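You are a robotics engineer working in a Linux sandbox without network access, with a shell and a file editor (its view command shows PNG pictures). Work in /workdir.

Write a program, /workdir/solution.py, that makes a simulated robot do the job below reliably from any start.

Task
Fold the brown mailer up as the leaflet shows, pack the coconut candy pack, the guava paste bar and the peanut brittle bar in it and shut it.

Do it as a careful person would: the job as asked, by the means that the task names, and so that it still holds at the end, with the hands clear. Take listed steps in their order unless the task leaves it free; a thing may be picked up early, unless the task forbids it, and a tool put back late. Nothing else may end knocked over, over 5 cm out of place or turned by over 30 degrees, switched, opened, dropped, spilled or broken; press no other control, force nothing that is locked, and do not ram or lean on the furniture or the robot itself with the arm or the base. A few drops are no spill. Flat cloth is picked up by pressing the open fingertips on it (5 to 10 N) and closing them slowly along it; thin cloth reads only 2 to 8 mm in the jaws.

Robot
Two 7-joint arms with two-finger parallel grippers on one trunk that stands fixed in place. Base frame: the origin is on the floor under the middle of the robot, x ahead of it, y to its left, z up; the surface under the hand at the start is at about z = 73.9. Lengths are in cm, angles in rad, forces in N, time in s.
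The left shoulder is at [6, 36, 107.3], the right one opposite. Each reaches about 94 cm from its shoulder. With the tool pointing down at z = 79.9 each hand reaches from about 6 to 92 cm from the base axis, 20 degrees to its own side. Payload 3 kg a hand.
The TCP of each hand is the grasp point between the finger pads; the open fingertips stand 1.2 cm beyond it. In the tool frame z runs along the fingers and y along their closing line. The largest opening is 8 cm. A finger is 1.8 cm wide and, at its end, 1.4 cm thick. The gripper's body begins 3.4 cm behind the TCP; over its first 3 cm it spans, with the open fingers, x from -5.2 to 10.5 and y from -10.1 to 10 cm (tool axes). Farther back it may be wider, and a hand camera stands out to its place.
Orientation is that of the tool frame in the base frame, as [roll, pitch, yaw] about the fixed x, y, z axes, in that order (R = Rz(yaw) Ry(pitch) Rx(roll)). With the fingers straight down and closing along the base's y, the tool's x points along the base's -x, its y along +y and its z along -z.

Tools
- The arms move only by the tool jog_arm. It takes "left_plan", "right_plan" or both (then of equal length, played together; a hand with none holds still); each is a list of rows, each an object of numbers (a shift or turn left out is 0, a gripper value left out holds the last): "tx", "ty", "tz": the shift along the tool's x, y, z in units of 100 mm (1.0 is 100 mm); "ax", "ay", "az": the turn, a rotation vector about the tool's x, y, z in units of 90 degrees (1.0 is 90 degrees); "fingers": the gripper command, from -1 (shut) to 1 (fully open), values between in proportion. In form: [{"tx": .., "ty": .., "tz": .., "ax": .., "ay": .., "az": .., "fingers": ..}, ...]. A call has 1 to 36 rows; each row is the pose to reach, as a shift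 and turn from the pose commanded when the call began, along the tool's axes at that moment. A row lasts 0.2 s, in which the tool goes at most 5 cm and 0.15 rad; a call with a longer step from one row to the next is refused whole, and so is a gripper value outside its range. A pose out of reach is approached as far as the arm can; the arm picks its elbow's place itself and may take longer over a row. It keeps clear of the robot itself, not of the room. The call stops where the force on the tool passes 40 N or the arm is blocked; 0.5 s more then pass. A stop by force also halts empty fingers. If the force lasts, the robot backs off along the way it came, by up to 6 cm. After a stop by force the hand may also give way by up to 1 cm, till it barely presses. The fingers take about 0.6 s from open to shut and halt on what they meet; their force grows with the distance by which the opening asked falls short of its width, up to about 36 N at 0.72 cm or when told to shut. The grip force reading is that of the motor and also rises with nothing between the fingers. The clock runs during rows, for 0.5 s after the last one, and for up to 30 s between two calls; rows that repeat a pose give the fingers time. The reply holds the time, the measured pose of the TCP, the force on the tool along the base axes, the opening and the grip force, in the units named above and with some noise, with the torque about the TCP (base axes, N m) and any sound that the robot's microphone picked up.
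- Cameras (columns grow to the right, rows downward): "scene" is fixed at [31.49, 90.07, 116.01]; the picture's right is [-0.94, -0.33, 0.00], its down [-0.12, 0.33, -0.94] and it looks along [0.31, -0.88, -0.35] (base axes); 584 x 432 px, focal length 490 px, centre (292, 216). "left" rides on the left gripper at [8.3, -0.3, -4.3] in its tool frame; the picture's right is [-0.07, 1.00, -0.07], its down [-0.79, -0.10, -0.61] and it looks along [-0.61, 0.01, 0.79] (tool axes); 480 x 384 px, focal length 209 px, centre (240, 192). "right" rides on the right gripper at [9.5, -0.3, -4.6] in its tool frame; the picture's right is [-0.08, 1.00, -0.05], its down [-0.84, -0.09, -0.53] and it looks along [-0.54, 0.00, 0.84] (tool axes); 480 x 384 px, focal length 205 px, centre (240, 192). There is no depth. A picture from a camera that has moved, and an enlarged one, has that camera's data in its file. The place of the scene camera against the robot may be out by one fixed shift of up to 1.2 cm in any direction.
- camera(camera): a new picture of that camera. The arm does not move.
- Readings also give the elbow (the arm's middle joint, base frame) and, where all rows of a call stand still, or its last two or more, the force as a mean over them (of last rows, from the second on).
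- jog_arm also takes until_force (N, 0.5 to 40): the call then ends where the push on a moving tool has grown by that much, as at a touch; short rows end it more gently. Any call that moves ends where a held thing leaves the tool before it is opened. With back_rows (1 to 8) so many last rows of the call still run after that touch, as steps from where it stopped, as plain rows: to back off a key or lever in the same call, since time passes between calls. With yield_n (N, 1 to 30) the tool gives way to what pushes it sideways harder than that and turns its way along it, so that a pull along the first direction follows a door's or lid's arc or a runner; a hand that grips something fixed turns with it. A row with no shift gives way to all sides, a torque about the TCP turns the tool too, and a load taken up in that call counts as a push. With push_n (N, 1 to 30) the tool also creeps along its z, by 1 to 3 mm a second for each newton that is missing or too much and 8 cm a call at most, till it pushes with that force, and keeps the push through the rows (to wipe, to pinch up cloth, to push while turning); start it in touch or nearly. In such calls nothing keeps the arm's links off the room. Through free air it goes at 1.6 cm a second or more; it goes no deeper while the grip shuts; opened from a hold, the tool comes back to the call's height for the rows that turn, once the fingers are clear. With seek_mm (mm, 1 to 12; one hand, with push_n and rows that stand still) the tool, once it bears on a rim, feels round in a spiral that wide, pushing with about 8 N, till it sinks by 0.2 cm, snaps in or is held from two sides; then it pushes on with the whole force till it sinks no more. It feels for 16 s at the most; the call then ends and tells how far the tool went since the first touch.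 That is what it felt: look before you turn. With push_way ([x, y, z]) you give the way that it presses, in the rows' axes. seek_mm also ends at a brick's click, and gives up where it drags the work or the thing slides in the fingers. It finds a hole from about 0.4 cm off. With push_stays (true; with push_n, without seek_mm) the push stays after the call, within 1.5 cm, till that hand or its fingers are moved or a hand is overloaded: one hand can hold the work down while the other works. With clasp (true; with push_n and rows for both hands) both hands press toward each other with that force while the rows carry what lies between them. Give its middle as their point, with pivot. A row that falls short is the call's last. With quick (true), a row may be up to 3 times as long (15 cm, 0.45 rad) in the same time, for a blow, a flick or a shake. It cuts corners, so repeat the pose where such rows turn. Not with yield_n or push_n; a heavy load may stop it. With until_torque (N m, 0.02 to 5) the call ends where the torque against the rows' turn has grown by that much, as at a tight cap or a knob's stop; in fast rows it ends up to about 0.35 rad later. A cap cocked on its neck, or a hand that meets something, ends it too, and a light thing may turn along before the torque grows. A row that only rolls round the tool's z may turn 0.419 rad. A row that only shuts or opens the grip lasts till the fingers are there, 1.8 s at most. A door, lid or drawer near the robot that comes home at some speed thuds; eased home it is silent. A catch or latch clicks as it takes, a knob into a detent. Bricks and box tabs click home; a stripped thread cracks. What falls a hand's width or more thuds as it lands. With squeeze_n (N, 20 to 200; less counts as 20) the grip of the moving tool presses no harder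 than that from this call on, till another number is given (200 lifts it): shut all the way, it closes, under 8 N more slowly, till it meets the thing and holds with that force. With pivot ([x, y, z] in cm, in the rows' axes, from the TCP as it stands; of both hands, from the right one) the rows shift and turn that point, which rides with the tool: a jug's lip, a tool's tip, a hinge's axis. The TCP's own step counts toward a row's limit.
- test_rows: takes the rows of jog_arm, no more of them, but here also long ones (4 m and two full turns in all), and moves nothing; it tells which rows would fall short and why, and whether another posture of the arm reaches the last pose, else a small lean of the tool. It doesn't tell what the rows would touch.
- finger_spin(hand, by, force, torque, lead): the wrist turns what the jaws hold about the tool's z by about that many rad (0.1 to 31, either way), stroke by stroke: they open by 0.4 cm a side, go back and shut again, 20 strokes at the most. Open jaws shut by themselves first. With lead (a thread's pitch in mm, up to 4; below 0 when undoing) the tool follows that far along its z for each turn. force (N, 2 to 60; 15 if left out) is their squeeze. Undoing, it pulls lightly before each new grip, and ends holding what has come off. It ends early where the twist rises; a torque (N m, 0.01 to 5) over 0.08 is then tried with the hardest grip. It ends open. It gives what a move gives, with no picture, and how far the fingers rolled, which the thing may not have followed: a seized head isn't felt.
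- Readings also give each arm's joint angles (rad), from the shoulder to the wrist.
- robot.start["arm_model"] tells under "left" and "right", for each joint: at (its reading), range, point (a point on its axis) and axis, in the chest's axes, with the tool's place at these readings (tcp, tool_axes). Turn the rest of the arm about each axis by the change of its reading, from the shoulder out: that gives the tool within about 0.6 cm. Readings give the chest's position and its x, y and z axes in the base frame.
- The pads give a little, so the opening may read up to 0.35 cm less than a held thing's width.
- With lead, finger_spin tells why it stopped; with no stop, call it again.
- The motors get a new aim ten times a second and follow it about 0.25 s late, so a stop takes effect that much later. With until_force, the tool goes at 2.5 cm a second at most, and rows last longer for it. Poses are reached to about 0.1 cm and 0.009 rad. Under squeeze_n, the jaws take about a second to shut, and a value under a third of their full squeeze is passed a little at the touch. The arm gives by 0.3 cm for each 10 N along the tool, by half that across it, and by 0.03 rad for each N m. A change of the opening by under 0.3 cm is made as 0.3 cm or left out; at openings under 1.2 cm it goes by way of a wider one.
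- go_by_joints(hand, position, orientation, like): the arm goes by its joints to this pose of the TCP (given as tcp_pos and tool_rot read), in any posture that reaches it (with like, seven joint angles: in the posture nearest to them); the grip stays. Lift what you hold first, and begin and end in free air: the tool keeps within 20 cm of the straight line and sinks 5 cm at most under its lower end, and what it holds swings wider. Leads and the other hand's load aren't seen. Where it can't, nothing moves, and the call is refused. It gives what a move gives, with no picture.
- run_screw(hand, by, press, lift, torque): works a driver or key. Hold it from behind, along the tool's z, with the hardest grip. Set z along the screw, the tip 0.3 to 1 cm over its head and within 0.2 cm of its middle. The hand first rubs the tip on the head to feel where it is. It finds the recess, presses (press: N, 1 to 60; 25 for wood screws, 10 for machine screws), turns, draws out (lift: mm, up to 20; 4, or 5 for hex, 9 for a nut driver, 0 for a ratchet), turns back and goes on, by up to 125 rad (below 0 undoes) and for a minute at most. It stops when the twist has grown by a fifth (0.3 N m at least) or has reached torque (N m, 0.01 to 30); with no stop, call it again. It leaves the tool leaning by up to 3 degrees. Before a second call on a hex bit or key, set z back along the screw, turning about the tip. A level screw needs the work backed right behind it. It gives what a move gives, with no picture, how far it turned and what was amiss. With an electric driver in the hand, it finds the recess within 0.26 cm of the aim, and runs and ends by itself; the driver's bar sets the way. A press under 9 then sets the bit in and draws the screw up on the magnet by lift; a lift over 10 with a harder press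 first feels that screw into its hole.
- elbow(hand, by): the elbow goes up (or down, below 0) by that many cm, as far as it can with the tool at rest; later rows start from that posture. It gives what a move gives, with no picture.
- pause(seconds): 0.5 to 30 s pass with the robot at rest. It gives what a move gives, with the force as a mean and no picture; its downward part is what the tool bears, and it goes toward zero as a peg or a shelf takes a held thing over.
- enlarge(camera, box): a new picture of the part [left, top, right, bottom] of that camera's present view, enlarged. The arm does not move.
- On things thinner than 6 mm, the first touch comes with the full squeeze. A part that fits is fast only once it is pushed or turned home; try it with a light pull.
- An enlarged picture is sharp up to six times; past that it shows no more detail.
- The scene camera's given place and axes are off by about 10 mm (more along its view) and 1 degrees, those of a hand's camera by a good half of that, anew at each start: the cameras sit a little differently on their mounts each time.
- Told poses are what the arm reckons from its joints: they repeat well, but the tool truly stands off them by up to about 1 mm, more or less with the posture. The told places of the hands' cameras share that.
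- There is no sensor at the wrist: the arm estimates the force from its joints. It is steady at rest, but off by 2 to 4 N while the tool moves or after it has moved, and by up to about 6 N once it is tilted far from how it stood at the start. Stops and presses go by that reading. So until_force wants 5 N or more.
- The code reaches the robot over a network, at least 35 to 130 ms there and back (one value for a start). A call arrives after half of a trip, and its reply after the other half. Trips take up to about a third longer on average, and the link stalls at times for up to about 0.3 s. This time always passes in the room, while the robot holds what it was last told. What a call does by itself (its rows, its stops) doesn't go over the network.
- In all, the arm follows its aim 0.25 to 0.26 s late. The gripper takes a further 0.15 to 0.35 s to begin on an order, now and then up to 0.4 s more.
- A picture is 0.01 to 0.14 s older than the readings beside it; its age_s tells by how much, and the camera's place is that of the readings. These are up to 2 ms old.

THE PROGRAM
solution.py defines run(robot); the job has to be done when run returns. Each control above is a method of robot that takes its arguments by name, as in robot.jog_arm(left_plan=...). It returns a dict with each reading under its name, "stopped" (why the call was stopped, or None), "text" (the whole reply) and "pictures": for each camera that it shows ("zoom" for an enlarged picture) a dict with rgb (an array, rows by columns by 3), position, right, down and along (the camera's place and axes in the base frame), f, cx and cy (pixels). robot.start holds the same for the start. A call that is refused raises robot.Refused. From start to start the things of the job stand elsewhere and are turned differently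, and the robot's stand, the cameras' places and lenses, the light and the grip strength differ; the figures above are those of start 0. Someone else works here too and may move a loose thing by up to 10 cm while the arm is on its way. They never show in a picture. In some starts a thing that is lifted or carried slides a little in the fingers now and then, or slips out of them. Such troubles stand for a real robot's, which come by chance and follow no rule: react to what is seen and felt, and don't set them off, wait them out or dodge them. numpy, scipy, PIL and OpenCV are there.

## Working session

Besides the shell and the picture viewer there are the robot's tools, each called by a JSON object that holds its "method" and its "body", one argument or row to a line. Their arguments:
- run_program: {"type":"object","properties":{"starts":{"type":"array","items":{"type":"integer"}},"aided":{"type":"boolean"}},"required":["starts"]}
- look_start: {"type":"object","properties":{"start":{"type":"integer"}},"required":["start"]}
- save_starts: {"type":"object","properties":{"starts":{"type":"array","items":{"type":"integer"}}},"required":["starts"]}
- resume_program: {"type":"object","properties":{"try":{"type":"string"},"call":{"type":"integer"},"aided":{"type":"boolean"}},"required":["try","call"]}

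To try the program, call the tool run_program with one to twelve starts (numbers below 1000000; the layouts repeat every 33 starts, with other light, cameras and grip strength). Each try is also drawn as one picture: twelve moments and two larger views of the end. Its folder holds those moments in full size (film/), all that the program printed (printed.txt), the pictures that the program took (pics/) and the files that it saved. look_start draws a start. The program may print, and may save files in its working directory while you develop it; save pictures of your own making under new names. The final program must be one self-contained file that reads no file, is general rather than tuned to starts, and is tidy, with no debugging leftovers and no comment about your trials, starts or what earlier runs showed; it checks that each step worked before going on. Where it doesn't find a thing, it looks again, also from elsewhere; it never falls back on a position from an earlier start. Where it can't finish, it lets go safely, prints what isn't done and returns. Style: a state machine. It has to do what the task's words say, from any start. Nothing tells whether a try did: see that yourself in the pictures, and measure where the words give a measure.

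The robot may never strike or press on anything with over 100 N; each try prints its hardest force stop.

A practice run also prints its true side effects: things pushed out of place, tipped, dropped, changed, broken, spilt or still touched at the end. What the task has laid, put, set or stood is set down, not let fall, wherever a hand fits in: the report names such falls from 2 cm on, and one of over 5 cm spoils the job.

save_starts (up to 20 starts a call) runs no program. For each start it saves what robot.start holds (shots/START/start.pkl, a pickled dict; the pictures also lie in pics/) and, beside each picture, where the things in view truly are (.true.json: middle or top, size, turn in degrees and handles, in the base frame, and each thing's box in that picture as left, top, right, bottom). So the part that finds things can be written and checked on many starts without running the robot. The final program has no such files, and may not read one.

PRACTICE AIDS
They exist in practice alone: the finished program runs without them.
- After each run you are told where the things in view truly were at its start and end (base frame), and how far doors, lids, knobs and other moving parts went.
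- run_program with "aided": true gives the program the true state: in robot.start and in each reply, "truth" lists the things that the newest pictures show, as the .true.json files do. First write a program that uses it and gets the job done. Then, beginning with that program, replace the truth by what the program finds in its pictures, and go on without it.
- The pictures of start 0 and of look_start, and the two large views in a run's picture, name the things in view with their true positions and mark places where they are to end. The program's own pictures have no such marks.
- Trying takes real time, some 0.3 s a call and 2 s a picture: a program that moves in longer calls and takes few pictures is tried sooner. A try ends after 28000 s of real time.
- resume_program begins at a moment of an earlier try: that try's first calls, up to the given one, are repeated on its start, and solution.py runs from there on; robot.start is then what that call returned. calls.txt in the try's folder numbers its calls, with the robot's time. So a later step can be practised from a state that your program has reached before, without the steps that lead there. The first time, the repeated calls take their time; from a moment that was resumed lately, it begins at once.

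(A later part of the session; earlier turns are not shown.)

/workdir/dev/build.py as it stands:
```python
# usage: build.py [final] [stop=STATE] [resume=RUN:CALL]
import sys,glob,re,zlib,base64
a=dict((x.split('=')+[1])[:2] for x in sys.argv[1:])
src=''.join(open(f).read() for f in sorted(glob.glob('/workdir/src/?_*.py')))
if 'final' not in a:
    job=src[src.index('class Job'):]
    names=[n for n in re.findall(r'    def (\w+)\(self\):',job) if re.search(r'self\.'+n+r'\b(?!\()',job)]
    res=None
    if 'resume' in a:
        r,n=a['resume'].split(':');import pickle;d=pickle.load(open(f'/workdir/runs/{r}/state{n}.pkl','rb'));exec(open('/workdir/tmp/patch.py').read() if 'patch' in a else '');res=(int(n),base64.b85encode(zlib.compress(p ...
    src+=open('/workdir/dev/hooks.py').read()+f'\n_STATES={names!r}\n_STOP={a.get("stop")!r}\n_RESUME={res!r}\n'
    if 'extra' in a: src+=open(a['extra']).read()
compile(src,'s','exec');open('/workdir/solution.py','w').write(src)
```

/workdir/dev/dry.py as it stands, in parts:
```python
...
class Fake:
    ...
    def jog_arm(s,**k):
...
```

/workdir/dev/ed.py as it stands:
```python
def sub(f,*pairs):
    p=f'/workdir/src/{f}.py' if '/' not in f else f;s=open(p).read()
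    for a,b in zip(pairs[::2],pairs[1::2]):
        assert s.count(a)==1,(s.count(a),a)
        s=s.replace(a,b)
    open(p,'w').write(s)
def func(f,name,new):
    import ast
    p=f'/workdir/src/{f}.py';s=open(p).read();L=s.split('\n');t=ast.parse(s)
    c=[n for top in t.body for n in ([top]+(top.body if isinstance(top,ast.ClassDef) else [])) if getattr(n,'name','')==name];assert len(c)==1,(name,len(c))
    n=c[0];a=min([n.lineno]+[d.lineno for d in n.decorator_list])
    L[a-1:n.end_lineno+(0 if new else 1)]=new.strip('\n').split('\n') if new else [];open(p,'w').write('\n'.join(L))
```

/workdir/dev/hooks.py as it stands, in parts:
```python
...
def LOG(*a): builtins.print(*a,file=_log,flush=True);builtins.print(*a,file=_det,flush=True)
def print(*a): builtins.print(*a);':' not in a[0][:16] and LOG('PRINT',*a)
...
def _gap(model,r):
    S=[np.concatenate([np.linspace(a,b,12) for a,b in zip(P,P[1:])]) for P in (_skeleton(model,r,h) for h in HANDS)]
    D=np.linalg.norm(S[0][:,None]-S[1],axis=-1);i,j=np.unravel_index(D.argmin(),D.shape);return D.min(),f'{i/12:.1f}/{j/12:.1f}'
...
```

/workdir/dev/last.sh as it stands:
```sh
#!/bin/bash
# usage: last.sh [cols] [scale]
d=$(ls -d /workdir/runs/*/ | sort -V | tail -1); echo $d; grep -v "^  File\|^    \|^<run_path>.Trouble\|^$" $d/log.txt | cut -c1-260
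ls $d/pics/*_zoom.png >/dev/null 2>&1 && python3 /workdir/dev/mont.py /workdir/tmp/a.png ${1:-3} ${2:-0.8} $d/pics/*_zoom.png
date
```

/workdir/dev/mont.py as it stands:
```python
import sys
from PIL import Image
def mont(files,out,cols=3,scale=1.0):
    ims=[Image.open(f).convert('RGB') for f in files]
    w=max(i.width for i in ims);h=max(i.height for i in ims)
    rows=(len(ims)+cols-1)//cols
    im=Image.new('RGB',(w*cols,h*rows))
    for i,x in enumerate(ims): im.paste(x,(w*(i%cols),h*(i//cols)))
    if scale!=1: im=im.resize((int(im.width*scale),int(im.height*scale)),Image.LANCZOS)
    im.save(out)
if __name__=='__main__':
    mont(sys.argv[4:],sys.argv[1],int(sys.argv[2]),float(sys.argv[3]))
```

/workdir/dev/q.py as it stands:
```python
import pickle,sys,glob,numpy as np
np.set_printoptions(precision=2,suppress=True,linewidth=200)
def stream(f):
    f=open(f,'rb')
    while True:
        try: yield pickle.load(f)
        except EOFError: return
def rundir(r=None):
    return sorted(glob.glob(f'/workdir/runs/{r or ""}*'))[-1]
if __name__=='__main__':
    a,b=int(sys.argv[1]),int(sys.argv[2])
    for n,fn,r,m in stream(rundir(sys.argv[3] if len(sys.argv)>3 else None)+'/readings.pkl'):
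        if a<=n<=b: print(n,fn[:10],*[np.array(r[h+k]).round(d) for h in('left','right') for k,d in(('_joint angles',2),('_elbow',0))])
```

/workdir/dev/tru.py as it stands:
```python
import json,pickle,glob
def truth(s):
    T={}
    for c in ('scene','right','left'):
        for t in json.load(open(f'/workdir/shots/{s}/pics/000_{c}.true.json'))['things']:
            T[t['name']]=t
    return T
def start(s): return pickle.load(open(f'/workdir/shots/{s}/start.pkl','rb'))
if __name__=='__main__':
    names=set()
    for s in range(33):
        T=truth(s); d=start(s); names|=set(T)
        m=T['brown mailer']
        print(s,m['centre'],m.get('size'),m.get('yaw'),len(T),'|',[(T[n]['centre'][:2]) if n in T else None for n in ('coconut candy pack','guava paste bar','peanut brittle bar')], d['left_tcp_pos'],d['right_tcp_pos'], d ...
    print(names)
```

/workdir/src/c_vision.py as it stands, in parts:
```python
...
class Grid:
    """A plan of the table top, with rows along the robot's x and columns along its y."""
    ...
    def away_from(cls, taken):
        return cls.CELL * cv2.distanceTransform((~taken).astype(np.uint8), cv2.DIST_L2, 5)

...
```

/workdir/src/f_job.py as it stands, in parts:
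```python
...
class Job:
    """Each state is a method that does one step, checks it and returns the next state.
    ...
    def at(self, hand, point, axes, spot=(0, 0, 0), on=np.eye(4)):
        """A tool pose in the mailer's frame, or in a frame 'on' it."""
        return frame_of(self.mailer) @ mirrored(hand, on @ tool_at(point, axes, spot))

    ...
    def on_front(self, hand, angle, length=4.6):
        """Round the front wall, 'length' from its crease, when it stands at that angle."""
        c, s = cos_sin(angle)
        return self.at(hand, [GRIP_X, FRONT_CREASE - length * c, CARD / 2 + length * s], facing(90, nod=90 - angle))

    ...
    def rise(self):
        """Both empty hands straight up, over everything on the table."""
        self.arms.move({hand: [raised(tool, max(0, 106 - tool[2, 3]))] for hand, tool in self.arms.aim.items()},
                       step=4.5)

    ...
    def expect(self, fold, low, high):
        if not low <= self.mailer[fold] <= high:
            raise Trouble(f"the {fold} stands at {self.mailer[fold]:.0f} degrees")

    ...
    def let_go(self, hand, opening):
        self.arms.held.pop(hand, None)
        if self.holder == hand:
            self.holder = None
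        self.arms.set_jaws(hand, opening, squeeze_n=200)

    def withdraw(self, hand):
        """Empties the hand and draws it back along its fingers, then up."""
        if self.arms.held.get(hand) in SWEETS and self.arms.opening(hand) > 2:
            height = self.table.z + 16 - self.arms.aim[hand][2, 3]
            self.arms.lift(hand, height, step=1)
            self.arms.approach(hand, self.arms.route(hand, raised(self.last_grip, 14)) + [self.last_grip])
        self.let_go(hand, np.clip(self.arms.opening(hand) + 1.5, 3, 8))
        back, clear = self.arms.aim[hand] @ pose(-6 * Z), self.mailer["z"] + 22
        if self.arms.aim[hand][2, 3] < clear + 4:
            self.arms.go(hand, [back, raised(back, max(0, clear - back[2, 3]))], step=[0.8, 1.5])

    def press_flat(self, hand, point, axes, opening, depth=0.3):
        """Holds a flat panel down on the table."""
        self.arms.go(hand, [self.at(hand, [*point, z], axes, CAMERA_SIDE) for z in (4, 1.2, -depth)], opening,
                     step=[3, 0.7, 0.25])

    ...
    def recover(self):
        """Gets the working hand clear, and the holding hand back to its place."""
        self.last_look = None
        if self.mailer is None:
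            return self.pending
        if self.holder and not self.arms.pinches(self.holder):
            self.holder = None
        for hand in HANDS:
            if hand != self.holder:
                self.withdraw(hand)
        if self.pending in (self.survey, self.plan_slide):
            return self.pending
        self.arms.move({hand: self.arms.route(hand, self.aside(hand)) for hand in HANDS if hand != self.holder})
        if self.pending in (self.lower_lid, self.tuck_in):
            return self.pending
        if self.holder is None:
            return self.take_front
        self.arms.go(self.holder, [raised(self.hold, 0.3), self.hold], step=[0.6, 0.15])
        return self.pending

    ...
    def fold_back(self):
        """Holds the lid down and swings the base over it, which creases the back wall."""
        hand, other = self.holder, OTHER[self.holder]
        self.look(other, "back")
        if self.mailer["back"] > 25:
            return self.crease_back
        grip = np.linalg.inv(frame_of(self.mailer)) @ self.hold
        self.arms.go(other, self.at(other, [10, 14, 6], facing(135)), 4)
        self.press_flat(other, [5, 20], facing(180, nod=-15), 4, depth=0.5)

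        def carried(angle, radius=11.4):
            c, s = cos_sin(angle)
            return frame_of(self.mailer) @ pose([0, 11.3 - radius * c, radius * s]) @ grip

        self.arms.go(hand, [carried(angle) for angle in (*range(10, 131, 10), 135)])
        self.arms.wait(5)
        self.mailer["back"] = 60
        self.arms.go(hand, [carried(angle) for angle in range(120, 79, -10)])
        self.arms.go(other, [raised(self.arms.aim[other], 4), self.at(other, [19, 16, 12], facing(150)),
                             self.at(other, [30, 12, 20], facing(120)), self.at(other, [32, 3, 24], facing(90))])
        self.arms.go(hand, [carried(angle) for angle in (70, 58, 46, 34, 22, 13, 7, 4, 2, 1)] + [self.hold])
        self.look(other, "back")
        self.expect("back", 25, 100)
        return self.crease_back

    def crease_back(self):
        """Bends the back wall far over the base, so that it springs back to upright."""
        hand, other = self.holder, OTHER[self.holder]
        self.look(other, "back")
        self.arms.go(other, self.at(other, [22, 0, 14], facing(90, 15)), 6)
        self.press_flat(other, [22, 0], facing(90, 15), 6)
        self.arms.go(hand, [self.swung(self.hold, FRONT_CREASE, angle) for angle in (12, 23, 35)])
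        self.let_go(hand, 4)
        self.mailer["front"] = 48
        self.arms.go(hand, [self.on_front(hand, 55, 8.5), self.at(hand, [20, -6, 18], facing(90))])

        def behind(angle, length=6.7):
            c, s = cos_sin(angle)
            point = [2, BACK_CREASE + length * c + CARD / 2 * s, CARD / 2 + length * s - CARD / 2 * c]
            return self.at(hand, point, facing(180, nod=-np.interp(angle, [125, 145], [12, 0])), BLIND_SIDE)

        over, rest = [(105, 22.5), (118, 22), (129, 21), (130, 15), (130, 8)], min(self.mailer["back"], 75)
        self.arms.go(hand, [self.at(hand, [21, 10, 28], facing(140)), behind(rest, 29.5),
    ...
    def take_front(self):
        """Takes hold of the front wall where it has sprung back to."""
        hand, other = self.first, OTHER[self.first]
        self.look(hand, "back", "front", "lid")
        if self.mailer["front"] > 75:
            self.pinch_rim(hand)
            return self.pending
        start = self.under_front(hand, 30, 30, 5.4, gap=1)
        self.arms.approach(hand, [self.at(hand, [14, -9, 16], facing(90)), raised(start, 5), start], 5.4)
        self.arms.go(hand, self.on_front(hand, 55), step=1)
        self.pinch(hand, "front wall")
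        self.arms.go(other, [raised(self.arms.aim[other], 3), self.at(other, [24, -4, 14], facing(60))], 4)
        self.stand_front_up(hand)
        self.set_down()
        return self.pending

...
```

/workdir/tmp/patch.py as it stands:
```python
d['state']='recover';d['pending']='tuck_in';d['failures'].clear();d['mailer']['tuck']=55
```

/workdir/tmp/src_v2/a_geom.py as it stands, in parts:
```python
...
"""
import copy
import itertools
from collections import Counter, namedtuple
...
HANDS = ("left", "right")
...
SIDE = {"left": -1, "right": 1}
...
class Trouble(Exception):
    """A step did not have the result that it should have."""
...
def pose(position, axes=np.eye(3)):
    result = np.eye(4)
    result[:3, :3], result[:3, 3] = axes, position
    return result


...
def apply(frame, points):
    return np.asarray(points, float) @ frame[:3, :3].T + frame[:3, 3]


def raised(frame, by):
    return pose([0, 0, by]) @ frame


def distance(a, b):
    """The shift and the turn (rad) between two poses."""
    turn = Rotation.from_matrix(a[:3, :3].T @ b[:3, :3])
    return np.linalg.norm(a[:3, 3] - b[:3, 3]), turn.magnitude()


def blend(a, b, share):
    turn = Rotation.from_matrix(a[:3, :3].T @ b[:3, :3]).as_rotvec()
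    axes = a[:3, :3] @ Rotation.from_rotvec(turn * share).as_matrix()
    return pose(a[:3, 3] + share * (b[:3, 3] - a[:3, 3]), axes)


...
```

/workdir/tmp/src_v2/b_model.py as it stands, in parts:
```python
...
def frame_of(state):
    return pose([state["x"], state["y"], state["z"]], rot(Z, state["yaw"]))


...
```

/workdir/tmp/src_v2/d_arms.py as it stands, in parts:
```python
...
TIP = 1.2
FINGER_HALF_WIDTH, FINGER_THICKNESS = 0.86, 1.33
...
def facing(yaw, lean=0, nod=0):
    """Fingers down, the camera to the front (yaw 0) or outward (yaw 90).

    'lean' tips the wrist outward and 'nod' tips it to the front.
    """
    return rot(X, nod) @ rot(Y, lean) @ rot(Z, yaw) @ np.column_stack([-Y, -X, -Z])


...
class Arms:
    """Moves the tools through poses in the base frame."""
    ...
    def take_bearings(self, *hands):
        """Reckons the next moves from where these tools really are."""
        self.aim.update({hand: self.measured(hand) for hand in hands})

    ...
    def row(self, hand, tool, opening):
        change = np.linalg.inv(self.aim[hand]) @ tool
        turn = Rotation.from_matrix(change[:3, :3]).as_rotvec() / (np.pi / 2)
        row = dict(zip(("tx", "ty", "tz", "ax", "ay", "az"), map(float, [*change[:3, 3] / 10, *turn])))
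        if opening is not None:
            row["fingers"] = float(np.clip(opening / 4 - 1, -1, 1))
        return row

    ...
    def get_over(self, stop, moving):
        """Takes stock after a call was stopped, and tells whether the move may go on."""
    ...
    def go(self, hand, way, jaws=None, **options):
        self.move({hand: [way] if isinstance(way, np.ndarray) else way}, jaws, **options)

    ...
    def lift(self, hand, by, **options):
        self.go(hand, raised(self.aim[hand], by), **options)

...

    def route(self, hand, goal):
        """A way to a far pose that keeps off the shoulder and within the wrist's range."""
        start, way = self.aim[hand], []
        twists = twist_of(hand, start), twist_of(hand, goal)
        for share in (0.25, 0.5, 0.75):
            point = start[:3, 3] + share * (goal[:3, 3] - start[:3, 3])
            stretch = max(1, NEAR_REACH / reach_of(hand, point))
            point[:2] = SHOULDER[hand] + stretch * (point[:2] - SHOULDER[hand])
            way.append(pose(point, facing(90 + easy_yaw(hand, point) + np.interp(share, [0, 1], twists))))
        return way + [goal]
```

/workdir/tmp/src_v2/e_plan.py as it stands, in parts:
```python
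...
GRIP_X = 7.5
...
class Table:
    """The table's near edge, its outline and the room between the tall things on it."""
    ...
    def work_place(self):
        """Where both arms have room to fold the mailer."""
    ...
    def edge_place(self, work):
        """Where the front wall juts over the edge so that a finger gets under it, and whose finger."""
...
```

```bash
cd /workdir && python3 dev/q.py 51 56 094; grep "^5[345] " runs/094_start1/detail.txt | cut -c1-140; grep -h " fold_back " runs/078_start6/detail.txt runs/079_start6/detail.txt| cut -c1-140 | head -5; cat dev/dry.py | head -50; cat dev/tv2.py
```

```text
51 look [-1.1  -0.73  2.02  2.46  1.18  0.68 -1.6 ] [  2.  11. 129.] [ 0.68 -0.33 -0.26  2.74 -0.13  0.73 -0.52] [  5. -39. 140.]
53 fold_back [-1.11 -0.73  2.02  2.46  1.18  0.69 -1.61] [  2.  12. 128.] [ 0.62  0.52 -0.17  2.1   0.18  0.54 -2.04] [ 25. -24. 131.]
54 press_flat [-1.11 -0.73  2.02  2.46  1.18  0.69 -1.61] [  2.  11. 129.] [ 0.41  0.89  0.05  1.52  0.09  0.97 -2.76] [ 33. -24. 121.]
55 fold_back [-1.26 -0.68  1.82  2.21  0.84  0.96 -1.54] [  7.  13. 131.] [ 0.41  0.9   0.04  1.51  0.09  0.96 -2.76] [ 33. -24. 121.]
56 let_go [-1.26 -0.68  1.83  2.22  0.86  0.94 -1.54] [  7.  13. 130.] [ 0.41  0.9   0.04  1.51  0.09  0.96 -2.75] [ 33. -24. 121.]
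53 fold_back lF[-1  1  8] R[ 9.9 13.9  6. ]F[ 0 -1  0]w3.99 g23@3.9/2.8 q3:2.0,-0.2 FW=88 [0.00 -0.07 -0.0 0.2]
54 press_flat lF[-1  1  8] R[ 4.8 19.1  0.5]F[ 4 -8 17]w4.02 g24@3.9/2.6 q3:2.0,0.0 LLW=1 [-0.01 -0.08 -0.0 0.2]
55 fold_back L[-7.   5.  16.8]F[-1 -6 12]w0.3 rF[ 1  1 12] g19@4.8/2.8 q3:1.8,0.0 BW=82 FW=11 [-0.18 5.31 5.6 -0.6 t82]
70 fold_back lF[-3 -7 26] R[10.1 14.   5.9]F[-1 -2  0]w3.97  [-0.08 0.09 -0.1 0.1]
73 fold_back L[-7.1 13.2 14.2]F[-1 -1  7]w0.26 rF[ 0 -2 15] BW=128 FW=-37 [-0.15 9.61 4.4 -0.2 t128]
74 fold_back lF[0 0 6] rF[ 0 -1 14]  [-0.15 9.61 4.4 -0.2 t128]
75 fold_back L[-7.1  3.8 16.5]F[-2  1 -1]w0.26 rF[ 1 -1 14] BW=78 FW=12 [-0.11 4.93 5.6 -0.1 t78]
76 fold_back lF[ 0  1 -1] R[32.   2.9 23.9]F[-1  0 -2]w3.97 BW=79 FW=11 [-0.07 4.88 5.6 0.1 t80]
import sys,time;sys.path.insert(0,'dev')
from tru import *
from kin import Kin
exec(''.join(open(f).read() for f in sorted(glob.glob('src/?_*.py'))))
np.set_printoptions(precision=2,suppress=True,linewidth=200)
ST=start(0);K={h:Kin(ST,h) for h in HANDS}
class Fake:
    class Refused(Exception):pass
    def __init__(s):
        s.start=ST;s.T={h:pose(ST[h+'_tcp_pos'],Rotation.from_euler('xyz',ST[h+'_tool_rot']).as_matrix()) for h in HANDS};s.w={h:8 for h in HANDS};s.log=[];s.tag='';s.t=0;s.calls=0
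    def r(s):
        d={'stopped':None,'pictures':{h:None for h in HANDS}}
        for h in HANDS: d[h+'_tcp_pos']=s.T[h][:3,3];d[h+'_tool_rot']=Rotation.from_matrix(s.T[h][:3,:3]).as_euler('xyz');d[h+'_width']=max(s.w[h],.95 if s.fn=='roll_wall' and h==s.mv else .27)
        return d
    def jog_arm(s,**k):
        f=sys._getframe(1)
        while isinstance(f.f_locals.get('self'),Arms): f=f.f_back
        s.fn=f.f_code.co_name;s.calls+=1
        for h in HANDS:
            T0=s.T[h]
            for r in k.get(h+'_plan',[]):
                s.T[h]=T0@pose(np.array([r['tx'],r['ty'],r['tz']])*10,Rotation.from_rotvec(np.array([r['ax'],r['ay'],r['az']])*np.pi/2).as_matrix());s.mv=h
                if 'fingers' in r:s.w[h]=4*(r['fingers']+1)
                s.log.append((s.fn,h,s.T[h]))
        s.t+=.6+.2*len(k.get('left_plan') or k['right_plan'])
        return s.r()
    def pause(s,seconds): s.t+=seconds;return s.r()
def dry(x,y,yaw,first):
    R=Fake();J=Job(R);J.mailer=dict(x=x,y=y,z=74.,yaw=yaw);J.work=dict(J.mailer);J.first=first
    J.view=lambda h:None;J.track=lambda *a,**k:None
    st=J.lift_front
    while st:
        if st==J.pack_sweet: st=J.fold_wing
        st=st()
    return R,J
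if __name__=='__main__':
    print(K['left'].lim.T)
    for place in [(44,-3,-90,'left'),(42,-22,-82,'left'),(42,-14,-90,'right'),(42,-3,-90,'right'),(52,-3,-98,'right'),(54,-8,-82,'left')]:
        R,J=dry(*place);q={h:np.array(ST[h+'_joint angles']) for h in HANDS};W={};last={}
        for fn,h,T in R.log:
            if h in last and distance(T,last[h])[0]<2 and distance(T,last[h])[1]<.1: continue
            last[h]=T;q[h],e=K[h].ik(T,q[h],12);m,j=K[h].margin(q[h]);m-=e*(e>.3)
            if m<W.get((fn,h[0]),(.15,))[0]: W[fn,h[0]]=(round(float(m),2),j,(np.linalg.inv(frame_of(J.mailer))@T)[:3,3].round().tolist())
        print(place,round(R.t),R.calls,W)
    pts=np.array([(x,y,z) for x in (-2.6,2.6) for y in (-10.2,10.2) for z in (-3.4,-10)]+[(-5.2,y,-4.6) for y in(-2,2)]+[(11,y,z) for y in (-1.5,1.5) for z in(-5,-8)]+[(6*np.cos(a),6*np.sin(a),z) for a in np.arange(8)*np.pi/4 for z in(-15,-22,-29)])
    I=np.linalg.inv(frame_of(J.mailer));P=np.array([apply(I@T,pts) for fn,h,T in R.log if fn not in('rise','go_overhead')]);F=np.array([fn for fn,h,T in R.log if fn not in('rise','go_overhead')])
    for zmax in (2.5,12,27):
        o=[]
        for x0 in range(0,50,5):
            k=(abs(P[...,0])>=x0)&(abs(P[...,0])<x0+5)&(P[...,2]<zmax)
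import sys,time;sys.path.insert(0,'dev')
from tru import *
exec(''.join(open(f).read() for f in sorted(glob.glob('src/?_*.py'))))
np.set_printoptions(precision=1,suppress=True,linewidth=200)
P3=lambda p:np.array([p[k] for k in('x','y','yaw')]);ims=[]
for s in (1,6,19,26,29):
    t0=time.time()
    out,_=pickle.load(open(f'runs/075_start{s}/survey.pkl','rb'))
    J=Job.__new__(Job);V=[View(p,h) for tag,h,p,_,_ in out[2:]]
    J.mailer=find_blank(V,74.);J.tones={h:card_tone([v for v in V if v.hand==h],J.mailer) for h in HANDS}
    J.survey_views=[View(v.picture,v.hand,J.tones[v.hand]) for v in V]
    SW=SWEETS
    if s==26: SWEETS=(COCONUT,PEANUT)
    J.calibrate({'z':1.5});SWEETS=SW;T=J.table
    J.work=T.work_place();J.first,J.edge=T.edge_place(J.work);J.path=T.slide_path(J.mailer,J.edge)
    print(s,P3(J.work),P3(J.edge),J.first,len(J.path),T.stroke(J.path),[n[:5] for n in J.in_the_way()],round(time.time()-t0))
    im=np.zeros(T.room.shape+(3,),np.uint8);im[T.inside>0]=(40,120,40);im[T.room<0]=(90,90,90);need=room_needed(J.path,J.work);im[need]+=np.uint8([0,30,70])
    dr=lambda ps,c:cv2.polylines(im,[np.round(Grid.cells(p[:,:2])).astype(np.int32) for p in ps],True,c)
    dr(footprint(mailer_shape(J.mailer)),(255,255,255));dr(footprint(mailer_shape(J.edge)),(0,255,255));dr([apply(frame_of(J.work),at_height(HIGH_ZONE.corners,0))],(255,0,0))
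    for n,q in J.sweets.items():
        dr(footprint(sweet_shape(q)),(0,0,255))
        if n in J.in_the_way():
            p=T.parking_place('left' if q['y']>J.mailer['y'] else 'right',q,[o for o in J.sweets.values() if o is not q],need);q.update(x=p[0],y=p[1]);dr(footprint(sweet_shape(q)),(255,0,255))
    ims.append(cv2.resize(im[::-1,::-1],None,fx=1.3,fy=1.3))
cv2.imwrite('tmp/a.png',np.vstack([np.hstack(ims[:3]),np.hstack(ims[3:]+[ims[0]*0])]))
```

```bash
cd /workdir && python3 dev/q.py 36 47 093 | cut -c1-175; cat > dev/lay2.py <<'EOF'
import pickle,numpy as np
L=pickle.load(open('dev/layouts.pkl','rb'));print(type(L));x=L[0];print(x if not isinstance(x,dict) else {k:(v if len(str(v))<300 else '...') for k,v in x.items()})
EOF
python3 dev/lay2.py | cut -c1-1200; python3 -c "
import pickle;s=pickle.load(open('/workdir/shots/0/start.pkl','rb'));print(s['arm_model']['left']['range'],s['arm_model']['right']['range'])"
```

```text
36 slide_blan [-0.37  0.54  0.72  2.3  -0.72  0.54 -2.22] [ 28.  39. 131.] [ 0.74  0.13 -0.21  2.81  0.1   0.21  0.44] [ 16. -29. 138.]
37 rise [-0.75 -0.22  1.13  2.2   0.23  1.04 -2.9 ] [  9.  28. 139.] [ 0.7  -0.56 -0.18  2.64 -0.12  1.05  0.6 ] [ -1. -43. 138.]
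38 go_overhea [-0.85 -0.66  1.1   2.32  0.62  1.22 -1.66] [  1.  19. 135.] [ 0.97 -0.31 -0.53  2.36 -0.19  1.06 -1.02] [  8. -41. 140.]
41 lift_front [-0.87 -0.77  2.09  2.59  1.46  0.38 -1.61] [ -4.  12. 127.] [ 0.83  0.36 -0.21  2.33  0.79  0.41 -1.66] [ 20. -23. 134.]
42 press_flat [-0.88 -0.77  2.09  2.59  1.46  0.38 -1.61] [ -4.  12. 127.] [ 0.73  0.57 -0.06  2.23  0.96  0.3  -1.82] [ 24. -20. 129.]
43 lift_front [-0.86 -1.02  2.22  2.49  1.94  0.15 -1.85] [ -8.   9. 120.] [ 0.73  0.58 -0.07  2.22  0.95  0.3  -1.82] [ 24. -20. 129.]
44 pinch [-0.87 -1.01  2.23  2.48  1.95  0.14 -1.86] [ -8.   9. 120.] [ 0.73  0.58 -0.06  2.22  0.96  0.3  -1.82] [ 24. -20. 129.]
45 pinch [-0.86 -1.02  2.23  2.48  1.95  0.12 -1.86] [ -8.   9. 120.] [ 0.73  0.58 -0.06  2.22  0.96  0.3  -1.82] [ 24. -20. 129.]
46 lift_front [-0.86 -1.02  2.22  2.48  1.95  0.12 -1.86] [ -8.   9. 120.] [ 0.76  0.25 -0.24  2.43  0.74  0.44 -1.73] [ 19. -27. 136.]
47 stand_fron [-1.14 -0.74  2.03  2.44  1.18  0.69 -1.61] [  3.  11. 128.] [ 0.76  0.25 -0.24  2.43  0.74  0.44 -1.73] [ 19. -27. 136.]
<class 'dict'>
{'m': {'x': np.float64(54.88065387901751), 'y': np.float64(-8.85748407931464), 'z': 73.9, 'yaw': np.float64(-125.72205941045311)}, 'S': '...', 'e': array([ 0.1219035 , 32.13172556]), 'leaf': None}
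[[-2.86234, 2.86234], [-1.72788, 1.72788], [-2.86234, 2.86234], [0.10472, 3.03687], [-2.86234, 2.86234], [-0.57596, 3.12414], [-3.64774, 2.07694]] [[-2.86234, 2.86234], [-1.72788, 1.72788], [-2.86234, 2.86234], [0.10472, 3.03687], [-2.86234, 2.86234], [-0.57596, 3.12414], [-3.64774, 2.07694]]
```

```bash
cd /workdir && cat > dev/lay2.py <<'EOF'
import pickle,glob,numpy as np
exec(''.join(open(f).read() for f in sorted(glob.glob('src/?_*.py'))))
L=pickle.load(open('dev/layouts.pkl','rb'))
from multiprocessing import Pool
def f(s):
    l=L[s];T=Table.__new__(Table);T.z=74;T.slope,T.offset=l['e'];tall=np.zeros(Grid.POINTS.shape[:2],bool);tall[-1]=1
    T.room=Grid.away_from(tall)
    w=T.work_place();h,e=T.edge_place(w)
    return f"{s}:{w['x']},{w['y']},{w['yaw']}{h[0]} e{l['e'][1]:.0f}" + (f" L{np.round(np.ravel(l['leaf'])[:2]).astype(int).tolist()}" if l['leaf'] is not None else '')
print(' | '.join(map(f,L)))
EOF
nproc; time python3 dev/lay2.py
```

```text
2AttributeError: 'dict' object has no attribute 'rint'

The above exception was the direct cause of the following exception:

Traceback (most recent call last):
TypeError: loop of ufunc does not support argument 0 of type dict which has no callable rint method

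During handling of the above exception, another exception occurred:

AttributeError: 'dict' object has no attribute 'rint'

The above exception was the direct cause of the following exception:

Traceback (most recent call last):
  File "/workdir/dev/lay2.py", line 10, in <module>
    print(' | '.join(map(f,L)))
          ~~~~~~~~~~^^^^^^^^^^
  File "/workdir/dev/lay2.py", line 9, in f
    return f"{s}:{w['x']},{w['y']},{w['yaw']}{h[0]} e{l['e'][1]:.0f}" + (f" L{np.round(np.ravel(l['leaf'])[:2]).astype(int).tolist()}" if l['leaf'] is not None else '')
                                                                              ~~~~~~~~^^^^^^^^^^^^^^^^^^^^^^^^^
TypeError: loop of ufunc does not support argument 0 of type dict which has no callable rint method

real	0m1.715s
user	0m1.504s
sys	0m0.149s
```

```bash
cd /workdir && python3 - <<'EOF'
s=open('dev/lay2.py').read()
s=s[:s.index(' + (f" L')]+"\nprint(' | '.join(map(f,L)));print(L[5]['leaf'])\n";open('dev/lay2.py','w').write(s)
EOF
python3 dev/lay2.py | cut -c1-900
```

```text
0:44,-2,-90l e32 | 1:44,-2,-90l e34 | 2:44,-2,-90r e31 | 3:47,-2,-90l e37 | 4:44,-2,-90l e26 | 5:44,-2,-90l e30 | 6:44,-2,-90l e23 | 7:46,-2,-90r e35 | 8:44,-2,-90l e29 | 9:49,-2,-86r e40 | 10:44,-2,-90l e28 | 11:44,-2,-90r e27 | 12:44,-2,-90l e34 | 13:44,-2,-90l e34 | 14:44,-2,-90r e31 | 15:44,-2,-90r e32 | 16:44,-2,-90r e24 | 17:47,-2,-90l e38 | 18:44,-2,-90l e21 | 19:50,4,-102l e41 | 20:44,-2,-90l e28 | 21:47,-2,-90r e36 | 22:44,-2,-90l e31 | 23:44,-2,-90l e27 | 24:44,-2,-90l e29 | 25:44,-2,-90l e29 | 26:44,-2,-90l e29 | 27:49,0,-90r e40 | 28:44,-2,-90r e31 | 29:44,-2,-90l e24 | 30:44,-2,-90r e29 | 31:46,-2,-90l e36 | 32:44,-2,-90l e28
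{'name': 'leaflet', 'centre': [80.1, 20.0, 88.2], 'size': [42.0, 19.3, 26.5], 'yaw': -118.0, 'tilt': 0, 'foot_top_z': [74.9, 101.4], 'box': [225, 90, 480, 378]}
```

```bash
cd /workdir && cat > dev/e36.py <<'EOF'
import sys;sys.path.insert(0,'dev')
from ed import *
func('d_arms','move','''
    def move(self, ways, jaws=None, step=3.0, turn=0.14, halts=3, **options):
        """Leads each hand through its poses. 'jaws' and 'step' hold for all poses or are given for each."""
        count = max(map(len, ways.values()))
        ways = {hand: [self.aim[hand], *way] + [way[-1]] * (count - len(way)) for hand, way in ways.items()}
        rows = []
        for i in range(count):
            gaps = [distance(way[i], way[i + 1]) for way in ways.values()]
            opening, stride = (value[i] if np.ndim(value) else value for value in (jaws, step))
            parts = max(1, int(np.ceil(np.max(np.divide(gaps, [stride, turn])) - 1e-6)))
            rows += [({hand: blend(way[i], way[i + 1], (j + 1) / parts) for hand, way in ways.items()}, opening, stride)
                     for j in range(parts)]
        while rows:
            batch = rows[:36]
            plans = {f"{hand}_plan": [self.row(hand, tools[hand], opening) for tools, opening, _ in batch]
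                     for hand in ways}
            self.reading = self.robot.jog_arm(**plans, **options)
            stop = self.reading["stopped"] or next(
                (f"{key}: {why}" for key, why in self.reading.items() if "out of reach" in key), None)
            if stop:
                if not self.get_over(stop, ways) or not halts:
                    raise Trouble(stop)
                tools, jaws, step = zip(*rows[int(stop.split("row ")[1].split()[0]) - 1:])
                return self.move({hand: [each[hand] for each in tools] for hand in ways}, jaws, step, turn, halts - 1,
                                 **options)
            self.aim.update(batch[-1][0])
            rows = rows[len(batch):]
''')
sub('f_job','''        back, clear = self.arms.aim[hand] @ pose(-6 * Z), self.mailer["z"] + 22
        if self.arms.aim[hand][2, 3] < clear + 4:
            self.arms.go(hand, [back, raised(back, max(0, clear - back[2, 3]))], step=[0.8, 1.5])
''','''        back, clear = self.arms.aim[hand] @ pose(-6 * Z), self.mailer["z"] + 22
        if self.arms.aim[hand][2, 3] < clear + 1:
            with contextlib.suppress(Trouble):
                self.arms.go(hand, [back, raised(back, max(0, clear - back[2, 3]))], step=[0.8, 1.5])
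''','"""Empties the hand and draws it back along its fingers, then up."""','"""Empties the hand and draws it back along its fingers, then up, as far as it gets."""',
'''        if self.mailer["back"] > 25:
            return self.crease_back
        grip = np.linalg.inv(frame_of(self.mailer)) @ self.hold
        self.arms.go(other, self.at(other, [10, 14, 6], facing(135)), 4)
        self.press_flat(other, [5, 20], facing(180, nod=-15), 4, depth=0.5)
''','''        if self.mailer["back"] > 48:
            return self.crease_back
        grip = np.linalg.inv(frame_of(self.mailer)) @ self.hold
        axes, corner = facing(180, 12, -15), (FINGER_HALF_WIDTH, FINGER_THICKNESS, 0)
        height = 18 * np.tan(np.radians(self.mailer["back"]))
        self.arms.go(other, [self.at(other, [12, 14, 7 + height], facing(135))]
                     + [self.at(other, [8, 20, z], axes, corner) for z in (4 + height, 1.2, -0.4)], 0,
                     step=[3, 3, 0.7, 0.25])
''','self.expect("back", 25, 100)','self.expect("back", 48, 100)',
'def press_flat(self, hand, point, axes, opening, depth=0.3):','def press_flat(self, hand, point, axes, opening):','(4, 1.2, -depth)','(4, 1.2, -0.3)')
sub('a_geom','import copy\n','import contextlib\nimport copy\n')
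EOF
python3 dev/e36.py
python3 - <<'EOF'
import glob
exec(''.join(open(f).read() for f in sorted(glob.glob('/workdir/src/?_*.py'))))
print(facing(180,12,-15)@[.86,1.33,0])
EOF
cat > dev/xdry.py <<'EOF'
def run(robot):
    R=Arms(robot);Q=[];real_move=Arms.move
    def fake(self,ways,jaws=None,**k):
        f=sys._getframe(1)
        while isinstance(f.f_locals.get('self'),Arms): f=f.f_back
        n=max(map(len,ways.values()))
        for i in range(n):
            self.aim.update({h:w[min(i,len(w)-1)] for h,w in ways.items()})
            d=np.max([distance(self.aim[h],Q[-1][1][h]) for h in HANDS],0) if Q else (9,9)
            if d[0]>(1.2 if i==n-1 else 3) or d[1]>.12: Q.append((f.f_code.co_name,dict(self.aim)))
    Arms.move=fake;Arms.touch_down=Arms.wait=lambda *a:None;Arms.pinches=lambda *a:True;Arms.opening=lambda *a:.95
    Job.view=lambda s,h:type('V',(),{'hand':None});Job.track=Job.expect=lambda *a:None
    def pick(s,hand,name,shift=0,lean=0): s.last_grip=s.at(hand,[30,0,1],facing(90));s.arms.go(hand,raised(s.last_grip,4))
    Job.pick=pick
    global in_tray
    c=itertools.count();in_tray=lambda *a:next(c)%2
    for x,y,yaw,first,only in PLACES:
        Q.clear();J=Job(robot);J.arms.aim=dict(R.aim);J.mailer=dict(x=x,y=y,z=77.,yaw=yaw);J.work=dict(J.mailer);J.edge=dict(J.mailer);J.first=first
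        J.table=type('T',(),{'depth':lambda s,p:-3})();J.sweets={n:dict(y=v,width=5) for n,v in zip(SWEETS,(40,-40,40 if first=='right' else -40))}
        st=J.lift_front
        while st:
            k=len(Q);name=st.__name__;st=st()
            if only and name not in only: del Q[k:];fake(J.arms,{});
        I=np.linalg.inv(frame_of(J.mailer));G={};bad={};t0=time.time();lim=np.array(robot.start['arm_model']['left']['range'])
        while Q:
            rows=[];cur=dict(R.aim)
            for i,(fn,T) in enumerate(Q):
                n=max(1,int(np.ceil(np.max(np.divide([distance(cur[h],T[h]) for h in HANDS],[4.9,.148])))))
                rows+=[(i,j==n-1,{h:blend(cur[h],T[h],(j+1)/n) for h in HANDS}) for j in range(n)];cur=T
                if len(rows)>=36: break
            rows=rows[:36];mv=[h for h in HANDS if any(sum(distance(r[2][h],R.aim[h]))>1e-3 for r in rows)] or HANDS
            r=R.reading=robot.jog_arm(**{h+'_plan':[R.row(h,T[h],4) for _,_,T in rows] for h in mv})
            stop=r['stopped'] or next((k[:5]+' '+v for k,v in r.items() if 'out of reach' in k),None)
            if stop:
                i,_,T=rows[int(stop.split('row ')[1].split()[0])-1];R.take_bearings(*HANDS);fn=Q[i][0];bad[fn]=bad.get(fn,0)+1
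                if bad[fn]<4: LOG('  ',fn,stop[:5],stop.split(':',1)[1][9:70],*[apply(I@T[h],TIP*Z).round().astype(int) for h in HANDS],'%.0f %s'%_gap(_MODEL,r),[round(r[h+'_joint angles'][2],1) for h in HANDS])
                del Q[:i+1]
            else:
                i,end,T=rows[-1];R.aim.update(T);del Q[:i+end]
        LOG((x,y,yaw,first),bad,round(time.time()-t0))
EOF
sed -i 's/;fake(J.arms,{});//' dev/xdry.py
(cat dev/xdry.py; echo "PLACES=[(44,-2,-90,'left',0),(50,2,-100,'right',0),(38,-4,-90,'left',0),(43,-14,-84,'right',0)]") > tmp/x2.py; python3 dev/build.py extra=tmp/x2.py
```

```text
[ 1.30093631  0.75912691 -0.48968465]
```

{"method": "run_program", "body": {
  "starts": [27],
  "aided": true
}}

```text
start 27: the program crashed; ended at 0 s after 0 calls; force stops 0; side effects: none; picture: runs/095_start27/film.png
truly, at the start (base frame, cm): brown mailer middle [54.0, 7.5, 73.2], turned -94.0 degrees; coconut candy pack middle [69.5, -26.6, 73.9]; brown mailer inside top [54.4, 7.5, 73.3], turned -94.0 degrees; guava paste bar middle [42.5, 33.2, 73.9], turned -142.0 degrees; peanut brittle bar middle [48.9, -25.9, 73.9], turned 79.0 degrees; brown mailer left outer wall middle [55.0, 21.1, 73.2], turned to -0.0 degrees (shut 90.0, open 0.0); brown mailer left wall top middle [55.3, 25.2, 73.2], turned to 0.0 degrees (shut 90.0, open 0.0); brown mailer left front ear middle [45.6, 20.2, 73.2], turned to -0.0 degrees (shut 90.0, open 0.0); brown mailer left back ear middle [64.1, 18.9, 73.2], turned to 0.0 degrees (shut 90.0, open 0.0); brown mailer left inner wall middle [55.6, 29.2, 73.2], turned to 0.0 degrees (shut 90.0, open 0.0); brown mailer front wall middle [44.7, 8.2, 73.2], turned to 0.0 degrees (shut 90.0, open 0.0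); brown mailer back wall middle [63.4, 6.9, 73.2], turned to -0.0 degrees (shut 90.0, open 0.0); brown mailer left lid wing middle [73.4, 17.7, 73.2], turned to 0.0 degrees (shut 90.0, open 0.0); brown mailer lid middle [72.6, 6.2, 73.2], turned to -0.0 degrees (shut 90.0, open 0.0); brown mailer right inner wall middle [52.5, -14.1, 73.2], turned to 0.0 degrees (shut 90.0, open 0.0); brown mailer right outer wall middle [53.1, -6.0, 73.2], turned to -0.0 degrees (shut 90.0, open 0.0)
truly, at the end (base frame, cm): brown mailer middle [54.0, 7.5, 73.2], turned -94.0 degrees; coconut candy pack middle [69.5, -26.6, 73.9]; brown mailer inside top [54.4, 7.5, 73.3], turned -94.0 degrees; guava paste bar middle [42.5, 33.2, 73.9], turned -142.0 degrees; peanut brittle bar middle [48.9, -25.9, 73.9], turned 79.0 degrees; brown mailer left outer wall middle [55.0, 21.1, 73.2], turned to -0.0 degrees (shut 90.0, open 0.0); brown mailer left wall top middle [55.3, 25.2, 73.2], turned to 0.0 degrees (shut 90.0, open 0.0); brown mailer left front ear middle [45.6, 20.2, 73.2], turned to -0.0 degrees (shut 90.0, open 0.0); brown mailer left back ear middle [64.1, 18.9, 73.2], turned to 0.0 degrees (shut 90.0, open 0.0); brown mailer left inner wall middle [55.6, 29.2, 73.2], turned to 0.0 degrees (shut 90.0, open 0.0); brown mailer front wall middle [44.7, 8.2, 73.2], turned to 0.0 degrees (shut 90.0, open 0.0); brown mailer back wall middle [63.4, 6.9, 73.2], turned to -0.0 degrees (shut 90.0, open 0.0); brown mailer left lid wing middle [73.4, 17.7, 73.2], turned to 0.0 degrees (shut 90.0, open 0.0); brown mailer lid middle [72.6, 6.2, 73.2], turned to -0.0 degrees (shut 90.0, open 0.0); brown mailer right inner wall middle [52.5, -14.1, 73.2], turned to 0.0 degrees (shut 90.0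, open 0.0); brown mailer right outer wall middle [53.1, -6.0, 73.2], turned to -0.0 degrees (shut 90.0, open 0.0)
truly, parts that move: brown mailer left outer wall turns from 90 (shut) to 0 (open) degrees: -0 at the start, -0 to -0 on the way, -0 at the end; brown mailer left wall top turns from 90 (shut) to 0 (open) degrees: 0 at the start, 0 to 0 on the way, 0 at the end; brown mailer left front ear turns from 90 (shut) to 0 (open) degrees: -0 at the start, -0 to -0 on the way, -0 at the end; brown mailer left back ear turns from 90 (shut) to 0 (open) degrees: 0 at the start, 0 to 0 on the way, 0 at the end; brown mailer left inner wall turns from 90 (shut) to 0 (open) degrees: 0 at the start, 0 to 0 on the way, 0 at the end; brown mailer front wall turns from 90 (shut) to 0 (open) degrees: 0 at the start, 0 to 0 on the way, 0 at the end; brown mailer back wall turns from 90 (shut) to 0 (open) degrees: -0 at the start, -0 to -0 on the way, -0 at the end; brown mailer left lid wing turns from 90 (shut) to 0 (open) degrees: 0 at the start, 0 to 0 on the way, 0 at the end
Traceback (most recent call last):
  File "solution.py", line 1765, in run
    k=len(Q);name=st.__name__;st=st()
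                                 ~~^^
  File "solution.py", line 1264, in fold_back
    if self.mailer["back"] > 48:
       ~~~~~~~~~~~^^^^^^^^
KeyError: 'back'
```

```bash
cd /workdir && bash dev/last.sh | cut -c1-190
```

```text
/workdir/runs/095_start27/
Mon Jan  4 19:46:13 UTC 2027
```

```bash
cd /workdir && sed -i 's/J.mailer=dict(x=x,y=y,z=77.,yaw=yaw);/J.mailer={**dict.fromkeys(PANELS,0),**dict(x=x,y=y,z=76.,yaw=yaw)};/' dev/xdry.py && (cat dev/xdry.py; echo "PLACES=[(44,-2,-90,'left',0),(50,2,-100,'right',0),(38,-4,-90,'left',0),(43,-14,-84,'right',0)]") > tmp/x2.py; python3 dev/build.py extra=tmp/x2.py; cd tmp; python3 - <<'EOF'
import pickle,runpy
st=pickle.load(open('/workdir/shots/0/start.pkl','rb'))
class R:
    start=st;Refused=Exception;n=0
    def jog_arm(s,**k): s.n+=len(list(k.values())[0]);return {**st,'stopped':None}
r=R();runpy.run_path('/workdir/solution.py')['run'](r);print(r.n)
EOF
```

```text
3398
```

{"method": "run_program", "body": {
  "starts": [27],
  "aided": true
}}

```text
start 27: the program ran to its end; ended at 775 s after 118 calls; force stops 0; side effects: none; picture: runs/096_start27/film.png
truly, at the start (base frame, cm): brown mailer middle [54.0, 7.5, 73.2], turned -94.0 degrees; coconut candy pack middle [69.5, -26.6, 73.9]; brown mailer inside top [54.4, 7.5, 73.3], turned -94.0 degrees; guava paste bar middle [42.5, 33.2, 73.9], turned -142.0 degrees; peanut brittle bar middle [48.9, -25.9, 73.9], turned 79.0 degrees; brown mailer left outer wall middle [55.0, 21.1, 73.2], turned to -0.0 degrees (shut 90.0, open 0.0); brown mailer left wall top middle [55.3, 25.2, 73.2], turned to 0.0 degrees (shut 90.0, open 0.0); brown mailer left front ear middle [45.6, 20.2, 73.2], turned to -0.0 degrees (shut 90.0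, open 0.0); brown mailer left back ear middle [64.1, 18.9, 73.2], turned to 0.0 degrees (shut 90.0, open 0.0); brown mailer left inner wall middle [55.6, 29.2, 73.2], turned to 0.0 degrees (shut 90.0, open 0.0); brown mailer front wall middle [44.7, 8.2, 73.2], turned to 0.0 degrees (shut 90.0, open 0.0); brown mailer back wall middle [63.4, 6.9, 73.2], turned to -0.0 degrees (shut 90.0, open 0.0); brown mailer left lid wing middle [73.4, 17.7, 73.2], turned to 0.0 degrees (shut 90.0, open 0.0); brown mailer lid middle [72.6, 6.2, 73.2], turned to -0.0 degrees (shut 90.0, open 0.0); brown mailer right inner wall middle [52.5, -14.1, 73.2], turned to 0.0 degrees (shut 90.0, open 0.0); brown mailer right outer wall middle [53.1, -6.0, 73.2], turned to -0.0 degrees (shut 90.0, open 0.0)
truly, at the end (base frame, cm): brown mailer middle [54.0, 7.5, 73.2], turned -94.0 degrees; coconut candy pack middle [69.5, -26.6, 73.9]; brown mailer inside top [54.4, 7.5, 73.3], turned -94.0 degrees; guava paste bar middle [42.5, 33.2, 73.9], turned -142.0 degrees; peanut brittle bar middle [48.9, -25.9, 73.9], turned 79.0 degrees; brown mailer front wall middle [44.7, 8.2, 73.2], turned to 0.0 degrees (shut 90.0, open 0.0); brown mailer right front ear middle [43.9, -3.8, 73.2], turned to -0.0 degrees (shut 90.0, open 0.0); brown mailer right outer wall middle [53.1, -6.0, 73.2], turned to -0.0 degrees (shut 90.0, open 0.0); brown mailer left front ear middle [45.6, 20.2, 73.2], turned to -0.0 degrees (shut 90.0, open 0.0); brown mailer right wall top middle [52.8, -10.1, 73.2], turned to 0.0 degrees (shut 90.0, open 0.0); brown mailer right inner wall middle [52.5, -14.1, 73.2], turned to 0.0 degrees (shut 90.0, open 0.0); brown mailer left outer wall middle [55.0, 21.1, 73.2], turned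 to -0.0 degrees (shut 90.0, open 0.0); brown mailer back wall middle [63.4, 6.9, 73.2], turned to -0.0 degrees (shut 90.0, open 0.0); brown mailer right back ear middle [62.4, -5.1, 73.2], turned to 0.0 degrees (shut 90.0, open 0.0); brown mailer left wall top middle [55.3, 25.2, 73.2], turned to 0.0 degrees (shut 90.0, open 0.0); brown mailer left back ear middle [64.1, 18.9, 73.2], turned to 0.0 degrees (shut 90.0, open 0.0)
truly, parts that move: brown mailer left outer wall turns from 90 (shut) to 0 (open) degrees: -0 at the start, -0 to -0 on the way, -0 at the end; brown mailer left wall top turns from 90 (shut) to 0 (open) degrees: 0 at the start, 0 to 0 on the way, 0 at the end; brown mailer left front ear turns from 90 (shut) to 0 (open) degrees: -0 at the start, -0 to -0 on the way, -0 at the end; brown mailer left back ear turns from 90 (shut) to 0 (open) degrees: 0 at the start, 0 to 0 on the way, 0 at the end; brown mailer left inner wall turns from 90 (shut) to 0 (open) degrees: 0 at the start, 0 to 0 on the way, 0 at the end; brown mailer front wall turns from 90 (shut) to 0 (open) degrees: 0 at the start, 0 to 0 on the way, 0 at the end; brown mailer back wall turns from 90 (shut) to 0 (open) degrees: -0 at the start, -0 to -0 on the way, -0 at the end; brown mailer left lid wing turns from 90 (shut) to 0 (open) degrees: 0 at the start, 0 to 0 on the way, 0 at the end
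```

```bash
cd /workdir && bash dev/last.sh | cut -c1-190
```

```text
/workdir/runs/096_start27/
(44, -2, -90, 'left') {} 123
(50, 2, -100, 'right') {} 128
(38, -4, -90, 'left') {} 141
   crease_back right  6 at its end (1 is at the shoulder); short by 3.6 cm and 0.1 [-21   0   0] [20 -6 18] 41 2.9/4.9 [2.0, 1.3]
   crease_back right  6 at its end (1 is at the shoulder); short by 3.3 cm and 0.1 [-21   0   0] [18 -4 18] 41 2.9/4.9 [2.0, 1.4]
   crease_back right  6 at its end (1 is at the shoulder); short by 2.7 cm and 0.1 [-21   0   0] [16 -4 17] 41 2.9/4.9 [2.0, 1.4]
   look right  6 at its end (1 is at the shoulder); short by 0.7 cm and 0.0 [-21   0   0] [5 0 7] 29 4.9/4.9 [2.0, 2.8]
   take_front right  6 at its end (1 is at the shoulder); short by 1.8 cm and 0.1 [-21   0   0] [ 9 -4 11] 32 2.9/4.7 [2.0, 2.6]
(43, -14, -84, 'right') {'crease_back': 22, 'look': 1, 'take_front': 1} 161
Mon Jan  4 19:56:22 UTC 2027
```

```bash
cd /workdir && cat > dev/e37.py <<'EOF'
import sys;sys.path.insert(0,'dev')
from ed import *
sub('f_job','''[self.on_front(hand, 55, 8.5), self.at(hand, [20, -6, 18], facing(90))])''','''[self.on_front(hand, 55, 8.5), self.at(hand, [GRIP_X, -8, 11], facing(90)),
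                            self.at(hand, [18, -3, 19], facing(90))])''',
'''[self.at(hand, [14, -9, 16], facing(90)), raised(start, 5), start]''','''[self.at(hand, [GRIP_X, -9, 13], facing(90)), raised(start, 5), start]''',
'''        if self.pending in (self.survey, self.plan_slide):
            return self.pending
        self.arms.move(''','''                self.arms.unwind(hand, self.mailer["z"] + 36)
        if self.pending in (self.survey, self.plan_slide):
            return self.pending
        self.arms.move(''')
sub('d_arms','''    def route(self, hand, goal):''','''    def unwind(self, hand, height):
        """Takes an arm whose wrist has flipped over back to a posture like its first."""
        joints = self.reading[f"{hand}_joint angles"]
        if joints[5] > -0.2 and abs(joints[4]) < 2.7:
            return
        with contextlib.suppress(Trouble):
            self.lift(hand, max(0, height - self.aim[hand][2, 3]))
        self.reading = self.robot.go_by_joints(
            hand=hand, position=[42, -30 * SIDE[hand], float(height)], orientation=[np.pi, 0, np.pi],
            like=list(self.robot.start[f"{hand}_joint angles"]))
        self.take_bearings(hand)

    def route(self, hand, goal):''')
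sub('/workdir/dev/xdry.py','for x,y,yaw,first,only in PLACES','for x,y,yaw,first,ex,ey,only in PLACES','J.edge=dict(J.mailer);','J.mailer.update(x=ex,y=ey);J.edge=dict(J.mailer);',
"            if only and name not in only: del Q[k:]","            if only and name==only: J.let_go(J.holder,3);J.rise();break",
"LOG((x,y,yaw,first),bad,round(time.time()-t0))","LOG((x,y,yaw,first,ex,ey),bad,round(time.time()-t0));fk=Arms.move;Arms.move=real_move;[R.unwind(h,110) for h in HANDS];Arms.move=fk")
EOF
python3 dev/e37.py; (cat dev/xdry.py; echo "t='take_front';PLACES=[(43,-14,-84,'right',40,-12,0),(41,-16,-90,'left',38,-14,0),(40,6,-96,'left',36,6,0),(38,-4,-90,'right',32,-2,t),(44,-2,-90,'left',31,-8,t),(44,-2,-90,'right',41,4,t),(39,-10,-90,'right',37,0,t),(50,4,-102,'left',51,4,t),(46,-8,-82,'left',46,-8,t)]") > tmp/x2.py; python3 dev/build.py extra=tmp/x2.py
```

```text
(no output)
```

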